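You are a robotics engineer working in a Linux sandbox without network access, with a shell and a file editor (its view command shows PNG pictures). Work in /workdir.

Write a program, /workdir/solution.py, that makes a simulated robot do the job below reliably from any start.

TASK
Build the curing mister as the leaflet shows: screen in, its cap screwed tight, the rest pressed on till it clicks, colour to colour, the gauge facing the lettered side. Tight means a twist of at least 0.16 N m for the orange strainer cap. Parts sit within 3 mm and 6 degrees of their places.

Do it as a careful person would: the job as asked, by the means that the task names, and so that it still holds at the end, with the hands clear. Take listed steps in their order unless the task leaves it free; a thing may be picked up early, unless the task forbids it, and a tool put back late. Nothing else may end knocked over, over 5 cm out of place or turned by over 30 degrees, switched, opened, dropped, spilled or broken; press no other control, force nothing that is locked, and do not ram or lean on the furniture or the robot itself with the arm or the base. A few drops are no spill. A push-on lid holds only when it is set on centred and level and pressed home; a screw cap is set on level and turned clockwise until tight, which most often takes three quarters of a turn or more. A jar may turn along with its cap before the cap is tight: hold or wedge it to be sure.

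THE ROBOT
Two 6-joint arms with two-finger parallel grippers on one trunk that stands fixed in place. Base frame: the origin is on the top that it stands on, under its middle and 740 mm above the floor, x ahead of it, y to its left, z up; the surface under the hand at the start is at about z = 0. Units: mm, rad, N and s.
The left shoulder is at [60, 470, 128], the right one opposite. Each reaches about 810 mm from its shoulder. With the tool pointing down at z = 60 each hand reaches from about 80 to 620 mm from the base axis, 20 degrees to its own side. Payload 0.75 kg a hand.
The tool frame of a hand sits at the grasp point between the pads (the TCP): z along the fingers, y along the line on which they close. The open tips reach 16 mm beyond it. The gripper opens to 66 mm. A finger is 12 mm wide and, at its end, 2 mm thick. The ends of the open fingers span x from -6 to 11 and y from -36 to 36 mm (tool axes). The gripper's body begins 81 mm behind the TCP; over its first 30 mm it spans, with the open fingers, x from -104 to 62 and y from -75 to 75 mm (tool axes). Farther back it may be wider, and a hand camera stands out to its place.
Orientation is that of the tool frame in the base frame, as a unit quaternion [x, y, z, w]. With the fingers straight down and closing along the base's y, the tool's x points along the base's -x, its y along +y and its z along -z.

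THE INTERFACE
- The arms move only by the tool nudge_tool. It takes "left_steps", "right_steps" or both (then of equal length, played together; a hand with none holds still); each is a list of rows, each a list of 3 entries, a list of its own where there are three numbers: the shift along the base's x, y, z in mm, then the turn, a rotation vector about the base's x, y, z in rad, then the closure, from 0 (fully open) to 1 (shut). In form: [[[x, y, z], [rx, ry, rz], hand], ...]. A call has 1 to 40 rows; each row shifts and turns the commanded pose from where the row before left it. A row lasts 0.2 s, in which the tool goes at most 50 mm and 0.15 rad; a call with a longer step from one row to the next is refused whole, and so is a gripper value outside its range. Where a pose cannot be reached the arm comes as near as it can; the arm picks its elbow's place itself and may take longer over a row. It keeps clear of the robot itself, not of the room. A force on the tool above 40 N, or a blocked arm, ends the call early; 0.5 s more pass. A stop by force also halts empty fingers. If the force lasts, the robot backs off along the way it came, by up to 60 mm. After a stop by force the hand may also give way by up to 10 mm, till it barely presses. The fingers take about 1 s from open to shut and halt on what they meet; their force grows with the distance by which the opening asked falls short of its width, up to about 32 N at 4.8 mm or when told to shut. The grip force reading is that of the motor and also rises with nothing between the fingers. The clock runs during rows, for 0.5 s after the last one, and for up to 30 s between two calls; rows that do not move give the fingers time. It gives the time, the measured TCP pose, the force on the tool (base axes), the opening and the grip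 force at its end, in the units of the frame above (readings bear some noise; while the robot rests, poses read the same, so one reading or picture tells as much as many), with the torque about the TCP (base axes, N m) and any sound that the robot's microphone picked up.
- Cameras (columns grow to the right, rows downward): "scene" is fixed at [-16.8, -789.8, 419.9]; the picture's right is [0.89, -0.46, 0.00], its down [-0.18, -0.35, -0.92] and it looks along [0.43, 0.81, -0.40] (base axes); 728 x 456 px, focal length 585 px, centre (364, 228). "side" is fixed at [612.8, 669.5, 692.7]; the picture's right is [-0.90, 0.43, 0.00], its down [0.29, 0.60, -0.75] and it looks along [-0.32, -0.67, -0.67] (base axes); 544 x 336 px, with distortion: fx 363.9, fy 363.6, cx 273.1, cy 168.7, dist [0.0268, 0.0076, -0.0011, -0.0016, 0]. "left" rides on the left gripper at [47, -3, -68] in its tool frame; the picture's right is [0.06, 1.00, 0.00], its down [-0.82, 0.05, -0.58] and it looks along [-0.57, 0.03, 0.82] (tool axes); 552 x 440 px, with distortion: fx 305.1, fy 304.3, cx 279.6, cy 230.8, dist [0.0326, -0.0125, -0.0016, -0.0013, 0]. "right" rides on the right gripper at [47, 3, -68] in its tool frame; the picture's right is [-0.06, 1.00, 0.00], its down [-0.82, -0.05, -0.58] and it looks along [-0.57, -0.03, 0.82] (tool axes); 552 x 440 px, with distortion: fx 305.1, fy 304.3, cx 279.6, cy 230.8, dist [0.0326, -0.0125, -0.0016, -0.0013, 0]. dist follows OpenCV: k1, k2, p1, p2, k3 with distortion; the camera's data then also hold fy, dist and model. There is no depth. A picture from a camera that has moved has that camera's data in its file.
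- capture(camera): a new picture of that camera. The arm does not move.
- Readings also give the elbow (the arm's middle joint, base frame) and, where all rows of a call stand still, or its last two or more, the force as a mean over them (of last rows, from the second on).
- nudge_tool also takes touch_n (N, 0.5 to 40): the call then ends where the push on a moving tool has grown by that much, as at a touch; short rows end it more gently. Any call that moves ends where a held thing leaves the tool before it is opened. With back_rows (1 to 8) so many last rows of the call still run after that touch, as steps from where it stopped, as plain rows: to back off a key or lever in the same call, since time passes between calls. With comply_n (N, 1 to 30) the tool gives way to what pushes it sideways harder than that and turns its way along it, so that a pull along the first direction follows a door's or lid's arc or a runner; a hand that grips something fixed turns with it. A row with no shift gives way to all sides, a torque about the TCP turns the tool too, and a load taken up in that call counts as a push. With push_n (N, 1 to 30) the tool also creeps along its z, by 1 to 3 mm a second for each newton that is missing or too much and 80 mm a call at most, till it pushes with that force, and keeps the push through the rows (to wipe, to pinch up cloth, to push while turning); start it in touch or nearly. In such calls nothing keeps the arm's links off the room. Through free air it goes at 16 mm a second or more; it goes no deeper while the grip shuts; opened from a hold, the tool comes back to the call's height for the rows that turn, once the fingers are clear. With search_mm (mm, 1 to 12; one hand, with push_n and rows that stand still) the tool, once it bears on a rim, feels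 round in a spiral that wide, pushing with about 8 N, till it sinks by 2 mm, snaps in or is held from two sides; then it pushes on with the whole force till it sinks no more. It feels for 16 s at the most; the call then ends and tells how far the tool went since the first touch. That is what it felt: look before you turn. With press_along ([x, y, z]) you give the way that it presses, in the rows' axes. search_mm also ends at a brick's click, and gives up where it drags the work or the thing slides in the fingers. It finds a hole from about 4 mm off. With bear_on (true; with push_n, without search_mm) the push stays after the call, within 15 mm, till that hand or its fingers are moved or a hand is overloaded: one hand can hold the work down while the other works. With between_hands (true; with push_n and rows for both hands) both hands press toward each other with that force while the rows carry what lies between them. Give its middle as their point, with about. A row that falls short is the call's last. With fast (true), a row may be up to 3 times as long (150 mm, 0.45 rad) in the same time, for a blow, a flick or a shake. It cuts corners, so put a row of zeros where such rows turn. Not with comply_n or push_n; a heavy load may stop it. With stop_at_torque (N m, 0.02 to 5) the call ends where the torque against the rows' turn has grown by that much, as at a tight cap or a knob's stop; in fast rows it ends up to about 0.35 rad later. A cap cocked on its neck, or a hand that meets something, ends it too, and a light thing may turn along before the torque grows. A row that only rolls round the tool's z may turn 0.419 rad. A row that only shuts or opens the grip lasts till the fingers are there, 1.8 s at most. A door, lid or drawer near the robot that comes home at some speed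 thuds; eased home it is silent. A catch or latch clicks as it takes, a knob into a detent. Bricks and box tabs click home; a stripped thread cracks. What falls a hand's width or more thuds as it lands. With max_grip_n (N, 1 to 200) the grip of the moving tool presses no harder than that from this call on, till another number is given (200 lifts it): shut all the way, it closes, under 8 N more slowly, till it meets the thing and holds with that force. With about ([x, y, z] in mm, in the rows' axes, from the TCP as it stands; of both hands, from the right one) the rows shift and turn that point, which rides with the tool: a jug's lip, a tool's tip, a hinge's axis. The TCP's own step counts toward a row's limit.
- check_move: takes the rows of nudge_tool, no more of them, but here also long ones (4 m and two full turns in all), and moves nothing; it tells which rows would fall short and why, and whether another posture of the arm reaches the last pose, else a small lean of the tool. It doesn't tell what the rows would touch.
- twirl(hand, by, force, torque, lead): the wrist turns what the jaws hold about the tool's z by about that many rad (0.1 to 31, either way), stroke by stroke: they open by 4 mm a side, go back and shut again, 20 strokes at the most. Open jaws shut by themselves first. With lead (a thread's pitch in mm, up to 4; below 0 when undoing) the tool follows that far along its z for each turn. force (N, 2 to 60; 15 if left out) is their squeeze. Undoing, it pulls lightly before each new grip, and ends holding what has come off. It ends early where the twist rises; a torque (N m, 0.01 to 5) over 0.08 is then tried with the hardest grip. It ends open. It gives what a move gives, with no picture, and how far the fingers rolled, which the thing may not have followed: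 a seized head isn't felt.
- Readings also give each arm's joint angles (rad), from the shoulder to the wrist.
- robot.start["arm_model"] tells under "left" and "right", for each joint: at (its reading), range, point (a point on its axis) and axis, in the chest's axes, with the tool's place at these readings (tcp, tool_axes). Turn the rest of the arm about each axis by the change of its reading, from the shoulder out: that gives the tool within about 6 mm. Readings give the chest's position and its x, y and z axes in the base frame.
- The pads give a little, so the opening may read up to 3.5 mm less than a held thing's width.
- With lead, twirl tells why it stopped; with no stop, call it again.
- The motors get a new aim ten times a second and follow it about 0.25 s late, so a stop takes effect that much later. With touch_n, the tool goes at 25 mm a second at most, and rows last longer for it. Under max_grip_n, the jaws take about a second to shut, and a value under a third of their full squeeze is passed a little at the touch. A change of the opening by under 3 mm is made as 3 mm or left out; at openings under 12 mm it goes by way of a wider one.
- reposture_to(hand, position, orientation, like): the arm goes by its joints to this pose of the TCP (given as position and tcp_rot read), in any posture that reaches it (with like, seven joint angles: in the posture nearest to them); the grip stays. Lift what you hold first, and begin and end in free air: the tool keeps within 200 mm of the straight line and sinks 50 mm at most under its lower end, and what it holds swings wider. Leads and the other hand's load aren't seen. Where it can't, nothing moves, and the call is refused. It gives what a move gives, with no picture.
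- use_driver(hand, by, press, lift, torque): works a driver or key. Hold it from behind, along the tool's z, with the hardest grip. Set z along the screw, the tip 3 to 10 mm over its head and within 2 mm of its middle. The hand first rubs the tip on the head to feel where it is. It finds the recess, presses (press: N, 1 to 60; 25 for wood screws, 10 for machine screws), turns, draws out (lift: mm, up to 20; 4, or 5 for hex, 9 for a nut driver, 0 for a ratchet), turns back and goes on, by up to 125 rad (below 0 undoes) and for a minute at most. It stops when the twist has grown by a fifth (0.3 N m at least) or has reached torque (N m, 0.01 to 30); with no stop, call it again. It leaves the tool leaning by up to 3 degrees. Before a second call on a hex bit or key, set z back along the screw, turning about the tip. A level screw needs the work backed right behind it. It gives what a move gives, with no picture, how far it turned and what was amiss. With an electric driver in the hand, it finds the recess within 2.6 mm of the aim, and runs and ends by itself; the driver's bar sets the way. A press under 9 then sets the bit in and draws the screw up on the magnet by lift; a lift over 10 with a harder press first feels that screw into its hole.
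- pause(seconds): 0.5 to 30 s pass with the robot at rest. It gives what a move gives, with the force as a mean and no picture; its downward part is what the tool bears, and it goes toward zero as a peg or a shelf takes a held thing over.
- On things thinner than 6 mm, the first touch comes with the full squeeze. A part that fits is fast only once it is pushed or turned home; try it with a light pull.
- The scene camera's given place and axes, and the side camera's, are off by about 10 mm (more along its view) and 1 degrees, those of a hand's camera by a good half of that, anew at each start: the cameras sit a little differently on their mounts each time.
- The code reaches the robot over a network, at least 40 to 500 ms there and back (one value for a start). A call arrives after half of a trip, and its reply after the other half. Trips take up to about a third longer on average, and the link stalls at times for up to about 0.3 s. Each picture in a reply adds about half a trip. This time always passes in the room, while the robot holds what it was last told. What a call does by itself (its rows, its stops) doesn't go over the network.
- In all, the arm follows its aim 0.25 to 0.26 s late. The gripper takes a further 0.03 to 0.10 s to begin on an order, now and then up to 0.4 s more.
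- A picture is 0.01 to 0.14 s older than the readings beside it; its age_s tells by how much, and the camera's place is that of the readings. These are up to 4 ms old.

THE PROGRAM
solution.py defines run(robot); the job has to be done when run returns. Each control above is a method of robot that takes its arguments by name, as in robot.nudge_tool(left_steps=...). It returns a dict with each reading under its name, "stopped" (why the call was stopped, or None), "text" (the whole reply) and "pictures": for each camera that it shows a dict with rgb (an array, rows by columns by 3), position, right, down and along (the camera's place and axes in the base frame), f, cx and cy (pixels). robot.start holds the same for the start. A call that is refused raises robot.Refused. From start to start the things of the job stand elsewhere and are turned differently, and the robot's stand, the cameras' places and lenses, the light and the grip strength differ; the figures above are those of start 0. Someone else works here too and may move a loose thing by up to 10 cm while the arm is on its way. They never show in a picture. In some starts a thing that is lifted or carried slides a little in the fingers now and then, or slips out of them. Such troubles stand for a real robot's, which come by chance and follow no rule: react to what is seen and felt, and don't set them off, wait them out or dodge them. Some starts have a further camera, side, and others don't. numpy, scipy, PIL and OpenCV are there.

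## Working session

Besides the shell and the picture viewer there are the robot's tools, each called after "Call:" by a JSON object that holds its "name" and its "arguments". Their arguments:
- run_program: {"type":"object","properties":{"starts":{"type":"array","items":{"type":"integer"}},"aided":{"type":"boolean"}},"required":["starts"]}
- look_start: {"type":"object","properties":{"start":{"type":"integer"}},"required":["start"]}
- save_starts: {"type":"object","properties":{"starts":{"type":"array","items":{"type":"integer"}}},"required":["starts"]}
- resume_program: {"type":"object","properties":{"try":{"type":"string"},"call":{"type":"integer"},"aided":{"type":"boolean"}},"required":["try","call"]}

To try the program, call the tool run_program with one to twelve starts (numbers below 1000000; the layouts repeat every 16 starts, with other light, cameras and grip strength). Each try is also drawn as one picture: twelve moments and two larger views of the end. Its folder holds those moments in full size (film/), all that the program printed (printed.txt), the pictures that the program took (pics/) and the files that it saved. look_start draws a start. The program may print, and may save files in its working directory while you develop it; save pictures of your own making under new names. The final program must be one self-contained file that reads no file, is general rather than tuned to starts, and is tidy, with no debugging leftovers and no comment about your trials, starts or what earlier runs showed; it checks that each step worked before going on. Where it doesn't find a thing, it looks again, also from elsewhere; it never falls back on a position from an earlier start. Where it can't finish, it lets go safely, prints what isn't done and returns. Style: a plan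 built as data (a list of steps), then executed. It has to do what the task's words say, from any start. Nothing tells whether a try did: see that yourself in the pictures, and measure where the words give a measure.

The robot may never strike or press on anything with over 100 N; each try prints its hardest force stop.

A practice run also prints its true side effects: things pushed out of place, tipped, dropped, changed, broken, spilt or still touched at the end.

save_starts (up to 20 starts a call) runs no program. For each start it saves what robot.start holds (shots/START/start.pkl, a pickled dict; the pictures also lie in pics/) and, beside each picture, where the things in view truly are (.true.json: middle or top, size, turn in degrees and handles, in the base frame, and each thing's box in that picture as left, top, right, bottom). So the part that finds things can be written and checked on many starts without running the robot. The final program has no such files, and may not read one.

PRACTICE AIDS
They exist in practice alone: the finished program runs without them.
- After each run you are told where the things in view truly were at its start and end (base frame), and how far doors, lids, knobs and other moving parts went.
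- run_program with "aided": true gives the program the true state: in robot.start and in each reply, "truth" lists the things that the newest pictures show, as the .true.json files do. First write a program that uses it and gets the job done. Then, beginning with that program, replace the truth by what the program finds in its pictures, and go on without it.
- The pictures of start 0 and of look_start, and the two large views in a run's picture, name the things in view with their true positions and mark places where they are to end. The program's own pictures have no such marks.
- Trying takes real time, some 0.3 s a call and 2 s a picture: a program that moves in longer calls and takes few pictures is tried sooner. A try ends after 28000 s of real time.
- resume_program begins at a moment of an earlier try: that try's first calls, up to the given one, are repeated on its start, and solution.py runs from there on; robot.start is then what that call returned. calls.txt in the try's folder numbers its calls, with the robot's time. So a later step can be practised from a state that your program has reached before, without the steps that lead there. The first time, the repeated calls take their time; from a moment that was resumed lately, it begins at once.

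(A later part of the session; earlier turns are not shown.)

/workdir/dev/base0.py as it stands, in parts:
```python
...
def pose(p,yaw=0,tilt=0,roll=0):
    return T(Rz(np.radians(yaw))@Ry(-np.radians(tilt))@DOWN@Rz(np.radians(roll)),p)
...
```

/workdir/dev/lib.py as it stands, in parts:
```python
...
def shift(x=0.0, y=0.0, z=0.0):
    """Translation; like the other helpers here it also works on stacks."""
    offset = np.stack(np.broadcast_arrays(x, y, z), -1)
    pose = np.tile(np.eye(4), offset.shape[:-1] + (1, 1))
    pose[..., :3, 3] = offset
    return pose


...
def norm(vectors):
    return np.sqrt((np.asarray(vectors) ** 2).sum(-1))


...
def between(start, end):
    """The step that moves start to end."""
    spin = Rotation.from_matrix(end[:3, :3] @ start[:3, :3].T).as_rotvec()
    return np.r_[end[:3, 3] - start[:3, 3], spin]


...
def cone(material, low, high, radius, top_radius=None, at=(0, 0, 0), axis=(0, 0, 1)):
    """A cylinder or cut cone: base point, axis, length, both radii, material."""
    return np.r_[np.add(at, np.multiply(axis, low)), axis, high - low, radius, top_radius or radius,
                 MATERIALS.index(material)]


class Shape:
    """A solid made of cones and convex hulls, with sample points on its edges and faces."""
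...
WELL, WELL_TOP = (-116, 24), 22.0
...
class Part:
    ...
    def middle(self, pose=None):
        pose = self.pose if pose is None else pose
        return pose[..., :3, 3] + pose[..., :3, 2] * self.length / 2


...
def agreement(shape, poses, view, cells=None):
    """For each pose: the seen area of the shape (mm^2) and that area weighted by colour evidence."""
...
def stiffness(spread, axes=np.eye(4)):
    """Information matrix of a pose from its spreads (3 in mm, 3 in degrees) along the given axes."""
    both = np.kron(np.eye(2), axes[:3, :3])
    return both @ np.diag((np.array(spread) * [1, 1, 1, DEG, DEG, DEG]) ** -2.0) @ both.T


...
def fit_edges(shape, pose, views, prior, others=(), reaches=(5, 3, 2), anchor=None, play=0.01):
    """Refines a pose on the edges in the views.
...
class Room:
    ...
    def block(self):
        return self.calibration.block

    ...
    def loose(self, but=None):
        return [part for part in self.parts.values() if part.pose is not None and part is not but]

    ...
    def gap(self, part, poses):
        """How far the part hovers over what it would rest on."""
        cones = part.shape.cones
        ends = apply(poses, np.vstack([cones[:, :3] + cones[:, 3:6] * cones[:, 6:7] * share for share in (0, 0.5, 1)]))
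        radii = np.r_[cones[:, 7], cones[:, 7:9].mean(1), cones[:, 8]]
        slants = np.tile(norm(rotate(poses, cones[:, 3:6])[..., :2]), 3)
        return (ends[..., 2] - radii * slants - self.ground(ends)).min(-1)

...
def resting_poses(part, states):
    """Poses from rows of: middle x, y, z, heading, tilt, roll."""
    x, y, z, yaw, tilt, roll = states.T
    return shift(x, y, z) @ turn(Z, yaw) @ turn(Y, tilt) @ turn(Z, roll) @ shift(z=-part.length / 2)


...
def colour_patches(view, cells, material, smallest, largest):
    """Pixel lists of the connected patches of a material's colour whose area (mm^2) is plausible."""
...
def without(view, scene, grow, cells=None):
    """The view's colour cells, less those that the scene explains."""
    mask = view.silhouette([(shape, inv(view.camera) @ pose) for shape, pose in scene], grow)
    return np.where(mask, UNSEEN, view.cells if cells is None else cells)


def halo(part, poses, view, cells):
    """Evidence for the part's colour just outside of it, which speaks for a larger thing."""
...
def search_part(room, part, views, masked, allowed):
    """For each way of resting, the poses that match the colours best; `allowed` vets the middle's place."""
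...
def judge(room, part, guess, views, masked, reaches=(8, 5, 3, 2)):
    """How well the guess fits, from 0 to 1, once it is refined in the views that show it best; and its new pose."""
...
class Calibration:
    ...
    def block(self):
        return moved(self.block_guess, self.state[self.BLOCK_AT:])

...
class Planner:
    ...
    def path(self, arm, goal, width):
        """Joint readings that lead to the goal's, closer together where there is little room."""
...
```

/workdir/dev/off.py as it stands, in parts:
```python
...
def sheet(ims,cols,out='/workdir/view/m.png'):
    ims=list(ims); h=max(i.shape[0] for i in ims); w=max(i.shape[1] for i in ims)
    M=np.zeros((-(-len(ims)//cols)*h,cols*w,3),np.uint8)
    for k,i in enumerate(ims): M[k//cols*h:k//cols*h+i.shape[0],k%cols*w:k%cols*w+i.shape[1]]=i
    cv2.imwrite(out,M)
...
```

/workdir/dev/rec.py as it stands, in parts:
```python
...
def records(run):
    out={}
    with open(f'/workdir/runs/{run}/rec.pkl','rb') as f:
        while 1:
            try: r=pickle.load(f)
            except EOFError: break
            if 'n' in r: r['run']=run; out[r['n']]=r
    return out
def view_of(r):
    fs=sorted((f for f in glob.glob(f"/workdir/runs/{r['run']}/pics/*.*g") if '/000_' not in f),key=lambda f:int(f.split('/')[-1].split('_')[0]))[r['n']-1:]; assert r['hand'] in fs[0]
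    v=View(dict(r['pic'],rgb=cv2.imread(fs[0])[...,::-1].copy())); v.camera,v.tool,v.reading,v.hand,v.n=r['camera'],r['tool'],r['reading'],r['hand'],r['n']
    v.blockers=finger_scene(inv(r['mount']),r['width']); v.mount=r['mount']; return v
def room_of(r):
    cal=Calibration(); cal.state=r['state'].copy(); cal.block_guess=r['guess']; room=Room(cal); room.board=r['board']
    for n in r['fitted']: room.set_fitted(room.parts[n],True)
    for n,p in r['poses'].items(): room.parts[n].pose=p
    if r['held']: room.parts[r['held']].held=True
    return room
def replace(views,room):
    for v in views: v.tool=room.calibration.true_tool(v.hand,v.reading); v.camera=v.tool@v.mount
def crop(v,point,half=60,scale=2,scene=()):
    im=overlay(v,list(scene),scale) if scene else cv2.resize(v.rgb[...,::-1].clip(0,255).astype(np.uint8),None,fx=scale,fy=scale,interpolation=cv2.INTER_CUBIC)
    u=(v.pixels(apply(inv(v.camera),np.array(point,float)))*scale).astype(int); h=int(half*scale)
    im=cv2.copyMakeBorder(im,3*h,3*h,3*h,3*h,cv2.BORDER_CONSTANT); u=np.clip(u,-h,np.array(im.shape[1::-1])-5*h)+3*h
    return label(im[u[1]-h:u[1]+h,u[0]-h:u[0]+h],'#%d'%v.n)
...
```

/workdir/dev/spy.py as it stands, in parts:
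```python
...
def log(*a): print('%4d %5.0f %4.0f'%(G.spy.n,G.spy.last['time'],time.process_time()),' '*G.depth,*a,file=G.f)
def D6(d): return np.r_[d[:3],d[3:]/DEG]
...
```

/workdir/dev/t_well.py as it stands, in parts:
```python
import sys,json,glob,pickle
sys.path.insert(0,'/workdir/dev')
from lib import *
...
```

View /workdir/view/m.png

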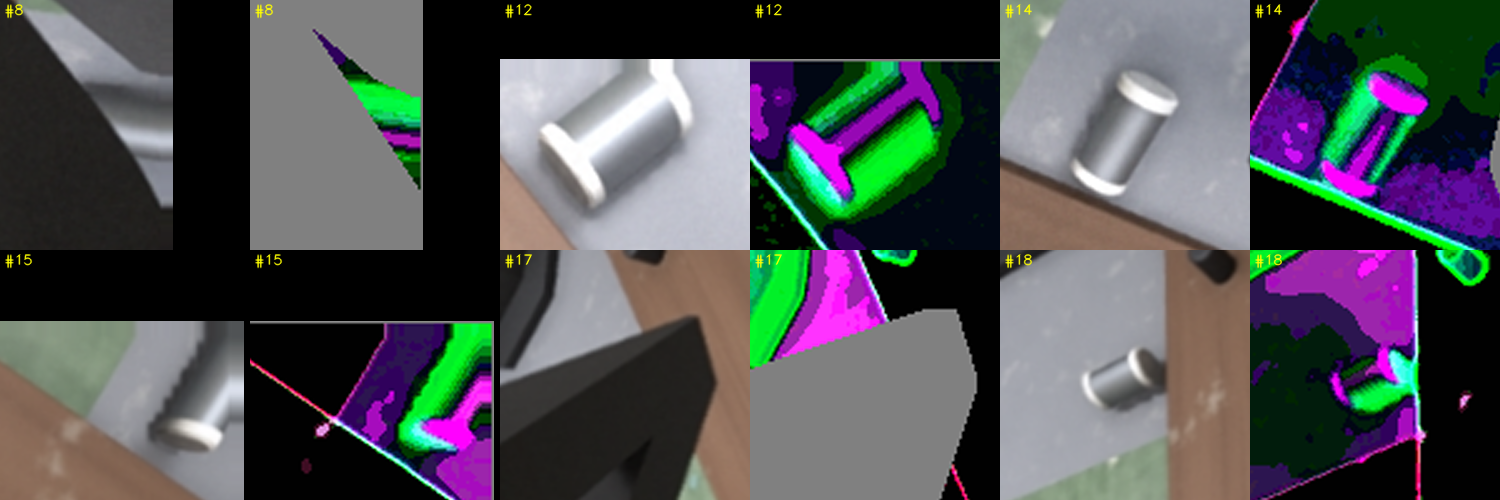

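```bash
cd /workdir; cat > /tmp/b.py <<'E'
import sys; sys.path.insert(0,'/workdir/dev')
from rec import *
R=records('017_start4'); room=room_of(R[25]); views=[view_of(R[n]) for n in [5,6,9,10,11,12,13,14,15,16,19,20,21,22,23,24]]; replace(views,room)
part=room.parts['screen']; masked=[without(v,[(room.assembly,room.block)]+[(p.shape,p.pose) for p in room.loose()],4) for v in views]
ims=[]
for k in range(3):
  for g in search_part(room,part,views,masked,room.in_work_area):
    m,P=judge(room,part,g,views,masked); print(k,part.middle(g).round(),g[:3,2],'%.2f'%m,part.middle(P).round(),[ (v.n,np.round(agreement(part.shape,g,v,c))) for v,c in zip(views,masked) if agreement(part.shape,g,v,c)[0]>0])
    if norm(part.middle(g)-[156,221,11])<30: ims+=[crop(views[i],part.middle(P),45,3,[(part.shape,Q)]) for Q in (g,P) for i in (5,7)]
if ims: sheet(ims[:12],4)
E
python3 /tmp/b.py
```

```text
0 [ 59. 589.   8.] [-0.76  0.65  0.04] 0.33 [ 59. 588.   8.] [(13, array([646., 281.]))]
0 [ 58. 587.   9.] [ 0.82 -0.56 -0.1 ] 0.30 [ 59. 587.  10.] [(13, array([633., 264.]))]
0 [ 62. 577.  10.] [ 0.56 -0.83 -0.06] 0.32 [ 63. 580.  11.] [(13, array([696., 142.]))]
0 [ 61. 586.  20.] [0. 0. 1.] 0.21 [ 63. 582.  19.] [(13, array([521., 208.]))]
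0 [  9. -54.  23.] [0. 0. 1.] 0.11 [  7. -51.  23.] [(24, array([780., 278.]))]
1 [162. 420.  11.] [-0.32  0.95 -0.03] 0.11 [160. 420.   9.] [(11, array([960.,  42.])), (12, array([947., 325.])), (13, array([890., 191.]))]
1 [ 62. 585.  10.] [ 0.76 -0.63 -0.13] 0.30 [ 60. 585.  12.] [(13, array([685., 285.]))]
1 [ 53. 594.   7.] [ 0.98 -0.2   0.08] 0.18 [ 53. 591.   4.] [(13, array([652., 208.]))]
1 [ -1. -51.  18.] [0. 0. 1.] 0.12 [ -1. -50.  18.] [(24, array([789., 290.]))]
1 [ 14. -53.  19.] [0. 0. 1.] 0.05 [ 11. -53.  19.] [(24, array([771., 250.]))]
2 [ 58. 586.  10.] [ 0.84 -0.53 -0.15] 0.30 [ 59. 587.  11.] [(13, array([637., 284.]))]
2 [ 66. 578.  12.] [-0.82  0.55  0.16] 0.32 [ 62. 582.  13.] [(13, array([732., 269.]))]
2 [ 52. 586.  13.] [-0.99 -0.05  0.11] 0.30 [ 58. 573.  12.] [(13, array([535., 184.]))]
2 [  3. -53.  24.] [0. 0. 1.] 0.11 [  3. -54.  24.] [(24, array([787., 321.]))]
2 [ 17. -63.  23.] [0. 0. 1.] 0.05 [ 18. -58.  23.] [(24, array([757.,  86.]))]
```

```bash
cd /workdir; cat >> /tmp/b.py <<'E'
print('true')
best=max((judge(room,part,resting_poses(part,np.array([[160,218,11,a,np.pi/2,0]]))[0],views,masked) for a in np.arange(0,3.14,.3)),key=lambda r:r[0]); P=best[1]; print(best[0],part.middle(P),P[:3,2],room.gap(part,P))
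for v,c in zip(views,masked):
    a=agreement(part.shape,P,v,c)
    if a[0]>0: print(v.n,np.round(a),halo(part,P,v,c).round(), [len(colour_patches(v,c,col,40,6000)) for col in part.colours])
sheet([crop(views[i],part.middle(P),45,4,[(part.shape,P)]) for i in (5,7,15)],4)
E
sed -i 's/for k in range(3)/for k in range(0)/' /tmp/b.py; python3 /tmp/b.py
```

```text
true
0.44392470792104693 [157.07 219.75   7.61] [-1.    0.01 -0.08] -5.466747560033143
12 [953.  39.] 32.0 [10, 17]
13 [336.  53.] 0.0 [12, 7]
14 [940. -71.] 0.0 [9, 11]
15 [800.  -2.] 13.0 [34, 29]
23 [504. 229.] 33.0 [9, 4]
```

View /workdir/view/m.png

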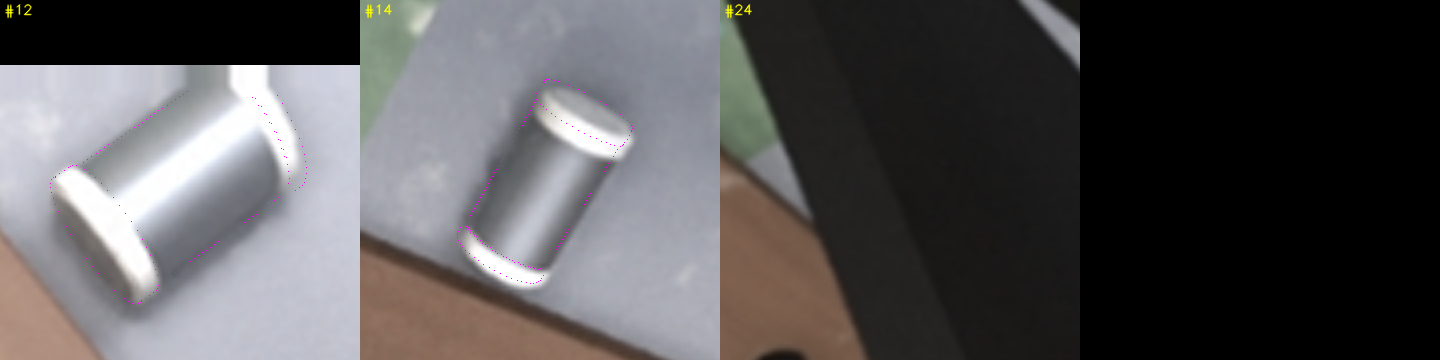

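```bash
cd /workdir; cat src/30_colours.py | cut -c1-200; cat dev/gmm.py | head -60; cat dev/col1.py | head -50
```

```text
# ---------------------------------------------------------------- pictures

# The materials' colours as mixtures over log(red / green), log(blue / green) and log(contrast):
# material, share, mean, lower triangle of the covariance's root. "wood" and "other" are the background.
COLOURS = [
    ("wood", 0.500, (0.27, -0.22, -0.01), (0.031, -0.015, 0.030, -0.017, 0.003, 0.120)),
    ("other", 0.250, (-0.05, -0.22, 0.03), (0.029, 0.007, 0.034, 0.002, 0.010, 0.130)),
    ("other", 0.240, (0.04, -0.03, 0.02), (0.030, -0.005, 0.030, 0.000, 0.000, 0.150)),
    ("other", 0.010, (0.10, -0.19, 0.07), (0.051, -0.009, 0.067, -0.059, 0.255, 0.254)),
    ("red", 0.798, (0.83, -0.15, 0.06), (0.158, -0.036, 0.040, -0.086, 0.046, 0.213)),
    ("red", 0.202, (0.99, -0.24, -0.39), (0.096, -0.004, 0.055, -0.025, 0.148, 0.308)),
    ("yellow", 0.412, (0.22, -0.90, 0.30), (0.048, -0.042, 0.133, -0.091, 0.003, 0.260)),
    ("yellow", 0.354, (0.27, -1.15, -0.02), (0.048, -0.030, 0.135, -0.181, -0.022, 0.318)),
    ("yellow", 0.233, (0.10, -0.61, 0.38), (0.073, -0.123, 0.143, 0.042, -0.021, 0.208)),
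    ("green", 0.805, (-0.46, -0.44, 0.07), (0.094, 0.064, 0.047, 0.086, 0.075, 0.218)),
    ("green", 0.182, (-0.41, -0.54, -0.58), (0.117, 0.032, 0.052, -0.018, 0.117, 0.288)),
    ("blue", 1.000, (-0.36, 0.41, 0.04), (0.081, -0.035, 0.037, 0.020, -0.017, 0.257)),
    ("orange", 0.611, (0.52, -0.76, -0.03), (0.057, -0.082, 0.110, -0.123, -0.061, 0.330)),
    ("orange", 0.389, (0.44, -0.61, 0.29), (0.082, -0.068, 0.102, -0.019, 0.056, 0.192)),
    ("black", 0.836, (0.05, -0.03, -0.30), (0.035, -0.006, 0.033, -0.055, 0.044, 0.257)),
    ("black", 0.164, (0.16, -0.12, -1.07), (0.059, -0.035, 0.045, -0.067, 0.026, 0.235)),
    ("white", 0.609, (0.05, -0.07, 0.49), (0.043, -0.029, 0.049, -0.100, 0.110, 0.264)),
    ("white", 0.308, (0.06, -0.08, 0.41), (0.044, -0.031, 0.051, -0.118, 0.127, 0.267)),
    ("white", 0.083, (0.08, -0.12, 0.18), (0.040, -0.009, 0.044, -0.037, 0.086, 0.235)),
    ("steel", 1.000, (0.07, -0.07, 0.27), (0.042, -0.018, 0.040, -0.138, 0.101, 0.310)),
    ("mesh", 0.775, (0.18, -0.14, -0.44), (0.057, -0.040, 0.041, -0.130, 0.060, 0.201)),
    ("mesh", 0.225, (0.05, -0.04, -0.28), (0.039, -0.012, 0.035, -0.041, 0.011, 0.217)),
    ("brass", 0.818, (0.23, -0.68, -0.01), (0.052, -0.060, 0.091, -0.039, 0.078, 0.316)),
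    ("brass", 0.143, (0.10, -0.25, 0.42), (0.074, -0.097, 0.103, -0.205, 0.106, 0.236)),
    ("brass", 0.038, (0.26, -0.63, -0.39), (0.239, -0.164, 0.288, 0.025, 0.019, 0.245)),
    ("block", 0.948, (-0.09, 0.02, 0.11), (0.039, -0.007, 0.031, -0.013, 0.014, 0.217)),
    ("block", 0.052, (0.02, -0.05, -0.46), (0.069, -0.028, 0.038, -0.003, 0.014, 0.246)),
]
import numpy as np
def gmm(F,k,it=40,floor=(.02,.02,.15),seed=0):
    rng=np.random.default_rng(seed); F=F[rng.permutation(len(F))[:30000]].astype(float)
    sc=np.array([1,1,.2]); mu=[F[0]]
    for _ in range(k-1):
        d=np.min([(((F-m)*sc)**2).sum(1) for m in mu],0); d=np.minimum(d,np.quantile(d,.98)); mu.append(F[rng.choice(len(F),p=d/d.sum())])
    mu=np.array(mu); C=np.tile(np.cov(F.T)/k+np.diag(floor)**2,(k,1,1)); w=np.ones(k)/k
    for _ in range(it):
        L=np.linalg.cholesky(C); D=np.array([(((F-m)@np.linalg.inv(l).T)**2).sum(1) for m,l in zip(mu,L)])
        p=(w/np.linalg.det(L))[:,None]*(1+D/12)**-7.5; r=p/(p.sum(0)+1e-3); u=r*15/(12+D)
        w=r.sum(1)/r.sum(); mu=u@F/u.sum(1)[:,None]
        C=np.array([((F-m).T*uu)@(F-m)/rr.sum() for m,uu,rr in zip(mu,u,r)])+np.diag(floor)**2
    L=np.linalg.cholesky(C)
    return [(w[i],mu[i],L[i][np.tril_indices(3)]) for i in np.argsort(-w)]
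def write(models):
    f=lambda v,n:'('+', '.join(('%.*f'%(n,x)).replace('-0.'+'0'*n,'0.'+'0'*n) for x in v)+')'
    s='''# ---------------------------------------------------------------- pictures

# The materials' colours as mixtures over log(red / green), log(blue / green) and log(contrast):
# material, share, mean, lower triangle of the covariance's root. "other" is the background.
COLOURS = [
'''
    for m,g in models.items():
        for w,mu,L in [x for x in g if x[0]>.02 or m=='other']: s+='    ("%s", %.3f, %s, %s),\n'%(m,w,f(mu,2),f(L,3))
    open('/workdir/src/30_colours.py','w').write(s+']\n')
from off import *
from gmm import *
NAMES={'strainer screen':'screen','orange strainer cap':'strainer cap','pressure gauge':'gauge','blue hose tail':'hose tail','black drain cap':'drain cap'}
def tname(n): return NAMES.get(n,n.replace(' tap',''))
if __name__=='__main__':
  parts=make_parts(); S={m:[] for m in MATERIALS}; crops=[]; sup={}
  uv=np.stack(np.meshgrid(np.arange(4,548,4.),np.arange(4,436,4.)),-1)
  for run in sorted(glob.glob('/workdir/runs/008*')):
    run=run.split('/')[-1]; L,V,cal=load(run,False); truth={tname(x['name']):x for e in L for x in e['truth']}
    for e,v in zip(L,V):
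        hid=v.cells==UNSEEN; F=v.colours(hid); fg=v.silhouette([(BLOCK,inv(v.camera)@cal.block)],6)
        for n,p in parts.items():
            t=truth[n]; c=np.array(t['centre']); u=v.pixels(apply(inv(v.camera),c[None]))[0]; d=norm(c-v.camera[:3,3])
            m=np.zeros(fg.shape,np.uint8); cv2.circle(m,tuple(u.clip(-999,2000).astype(int).tolist()),int((p.length/2+16)*305/d*1.2),1,-1); fg|=m>0
            if not v.shows(u,25) or d>380 or hid[int(u[1]),int(u[0])]: continue
            tl=t['tilt']; N=600; st=np.c_[c+RANDOM.normal(size=(N,3))*[4,4,0],RANDOM.uniform(-np.pi,np.pi,N),np.full(N,tl*DEG),np.full(N,np.pi/2)]
            best=climb(st,lambda s:agreement(p.shape,resting_poses(p,s),v)[1]-norm(s[:,:3]-c)**2*.5,lambda s:np.array([3,3,0,.2,0,0]),[5,5,9,.6,1,1],4)
            f=max((fit_edges(p.shape,P,[v],stiffness((4,4,2,5,5,15))) for P in resting_poses(p,best)),key=lambda f:f.support)
            sup.setdefault(n.split()[-1] if n.split()[0] in('red','green','yellow') else n,[]).append(f.support)
            if RANDOM.random()<.22: crops.append((n,label(overlay(v,[(p.shape,f.pose)],3)[max(0,int(u[1]*3)-90):,max(0,int(u[0]*3)-90):][:180,:180],'%.2f'%f.support)))
            if f.support<.72: continue
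            px=np.argwhere(v.silhouette([(p.shape,inv(v.camera)@f.pose)],3))[:,::-1]; mm=np.zeros(fg.shape,np.uint8)
            mm[px[:,1],px[:,0]]=cast([(p.shape,inv(v.camera)@f.pose)],v.rays(px.astype(float)))[1]; k=np.ones((3,3),np.uint8); ok=(cv2.erode(mm,k)==cv2.dilate(mm,k))&~hid
            for j in np.unique(mm)[1:]: x=F[ok&(mm==j)]; S[MATERIALS[j]].append(x[RANDOM.permutation(len(x))[:300]])
        if e['tag']=='block':
            f=fit_edges(BLOCK,cal.block,[v],stiffness((3,3,3,1,1,1))); u2=np.stack(np.meshgrid(np.arange(4,548,2.),np.arange(4,436,2.)),-1)
            mm=cast([(BLOCK,inv(v.camera)@f.pose)],v.rays(u2.reshape(-1,2)))[1].reshape(u2.shape[:2]).astype(np.uint8); k=np.ones((3,3),np.uint8); ok=(cv2.erode(mm,k)==cv2.dilate(mm,k))&~hid[4:436:2,4:548:2]
            for j in np.unique(mm)[1:]: x=F[4:436:2,4:548:2][ok&(mm==j)]; S[MATERIALS[j]].append(x[RANDOM.permutation(len(x))[:400 if MATERIALS[j]=='block' else 40]])
        r=rotate(v.camera,v.rays(np.stack(np.meshgrid(np.arange(552.),np.arange(440.)),-1))); g=v.camera[:3,3]-r*(v.camera[2,3]/np.minimum(r[...,2:],-.01))
        zone=(g[...,0]>60)&(g[...,0]<620)&(abs(g[...,1])<560)&~((g[...,0]>525)&(abs(g[...,1]-45)<220))&(np.hypot(g[...,0]-60,abs(g[...,1])-470)>150)
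        x=F[~fg&~hid&zone]; S['other'].append(x[RANDOM.permutation(len(x))[:1500]])
  S={m:np.vstack(x) for m,x in S.items() if x}; pickle.dump(S,open('dev/colours.pkl','wb'))
  for k,x in sup.items(): print(k,len(x),np.quantile(x,[.1,.5,.9]))
  print({m:len(x) for m,x in S.items()})
  crops.sort(key=lambda c:c[0].split()[-1]); sheet([c[1] for c in crops][:110],11)
```

```bash
cd /workdir; cat > /tmp/c.py <<'E'
import sys,re; sys.path.insert(0,'/workdir/dev')
from rec import *
data=[]
for run in ('017_start7','017_start2','016_start13'):
    R=records(run)
    for l in open(f'/workdir/runs/{run}/log.txt'):
        m=re.search(r'cap #(\d+)',l)
        if m:
            r=R[int(m[1])]; t=r['truth']['strainer cap']; v=view_of(r); room=room_of(r)
            z=t['centre'][2]-21-37
            f=fit_edges(room.assembly,room.block,[v],stiffness((3,3,1,.3,.3,1)),[(room.parts['strainer cap'].shape,room.block@shift(*WELL,z))],(8,5,3,2))
            if f.support>.75: data.append((v,f.pose@shift(*WELL,z),room,f.pose))
print(len(data))
for r,h,ri in ((20.9,2,18.5),(20.7,2,18.5),(20.6,2,18.6),(20.7,3,17.7),(20.7,1.5,19),(20.6,3,18.5),(20.6,2.5,18)):
    S=Shape([cone('orange',0,42-h,r),cone('orange',42-h,42,r,ri)]); E=[]
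    for v,P,room,B in data:
        f=fit_edges(S,P,[v],stiffness((1,1,6,1,1,.5)),[(room.assembly,B)],(9,6,4,3,2)); E.append([*D6(between(P,f.pose))[:3],f.support] if 0 else [*between(P,f.pose)[:3],f.support])
    print(r,h,ri,np.mean(E,0),np.std(E,0))
sheet([crop(v,P[:3,3]+[0,0,21],100,2,[(room.parts['strainer cap'].shape,P)]) for v,P,room,B in data[1:40:5]],4)
E
python3 /tmp/c.py
```

```text
43
20.9 2 18.5 [ 0.07 -0.22 -1.97  0.9 ] [0.71 0.64 0.58 0.04]
20.7 2 18.5 [-0.08 -0.13 -1.1   0.89] [0.47 0.35 0.65 0.04]
20.6 2 18.6 [-0.15 -0.08 -0.66  0.88] [0.46 0.27 0.7  0.05]
20.7 3 17.7 [-0.05 -0.05 -0.1   0.9 ] [0.37 0.25 0.64 0.04]
20.7 1.5 19 [-0.11 -0.15 -1.58  0.88] [0.51 0.39 0.65 0.04]
20.6 3 18.5 [-0.13 -0.02  0.21  0.85] [0.41 0.24 0.78 0.08]
20.6 2.5 18 [-0.12 -0.04 -0.16  0.9 ] [0.4  0.24 0.69 0.04]
```

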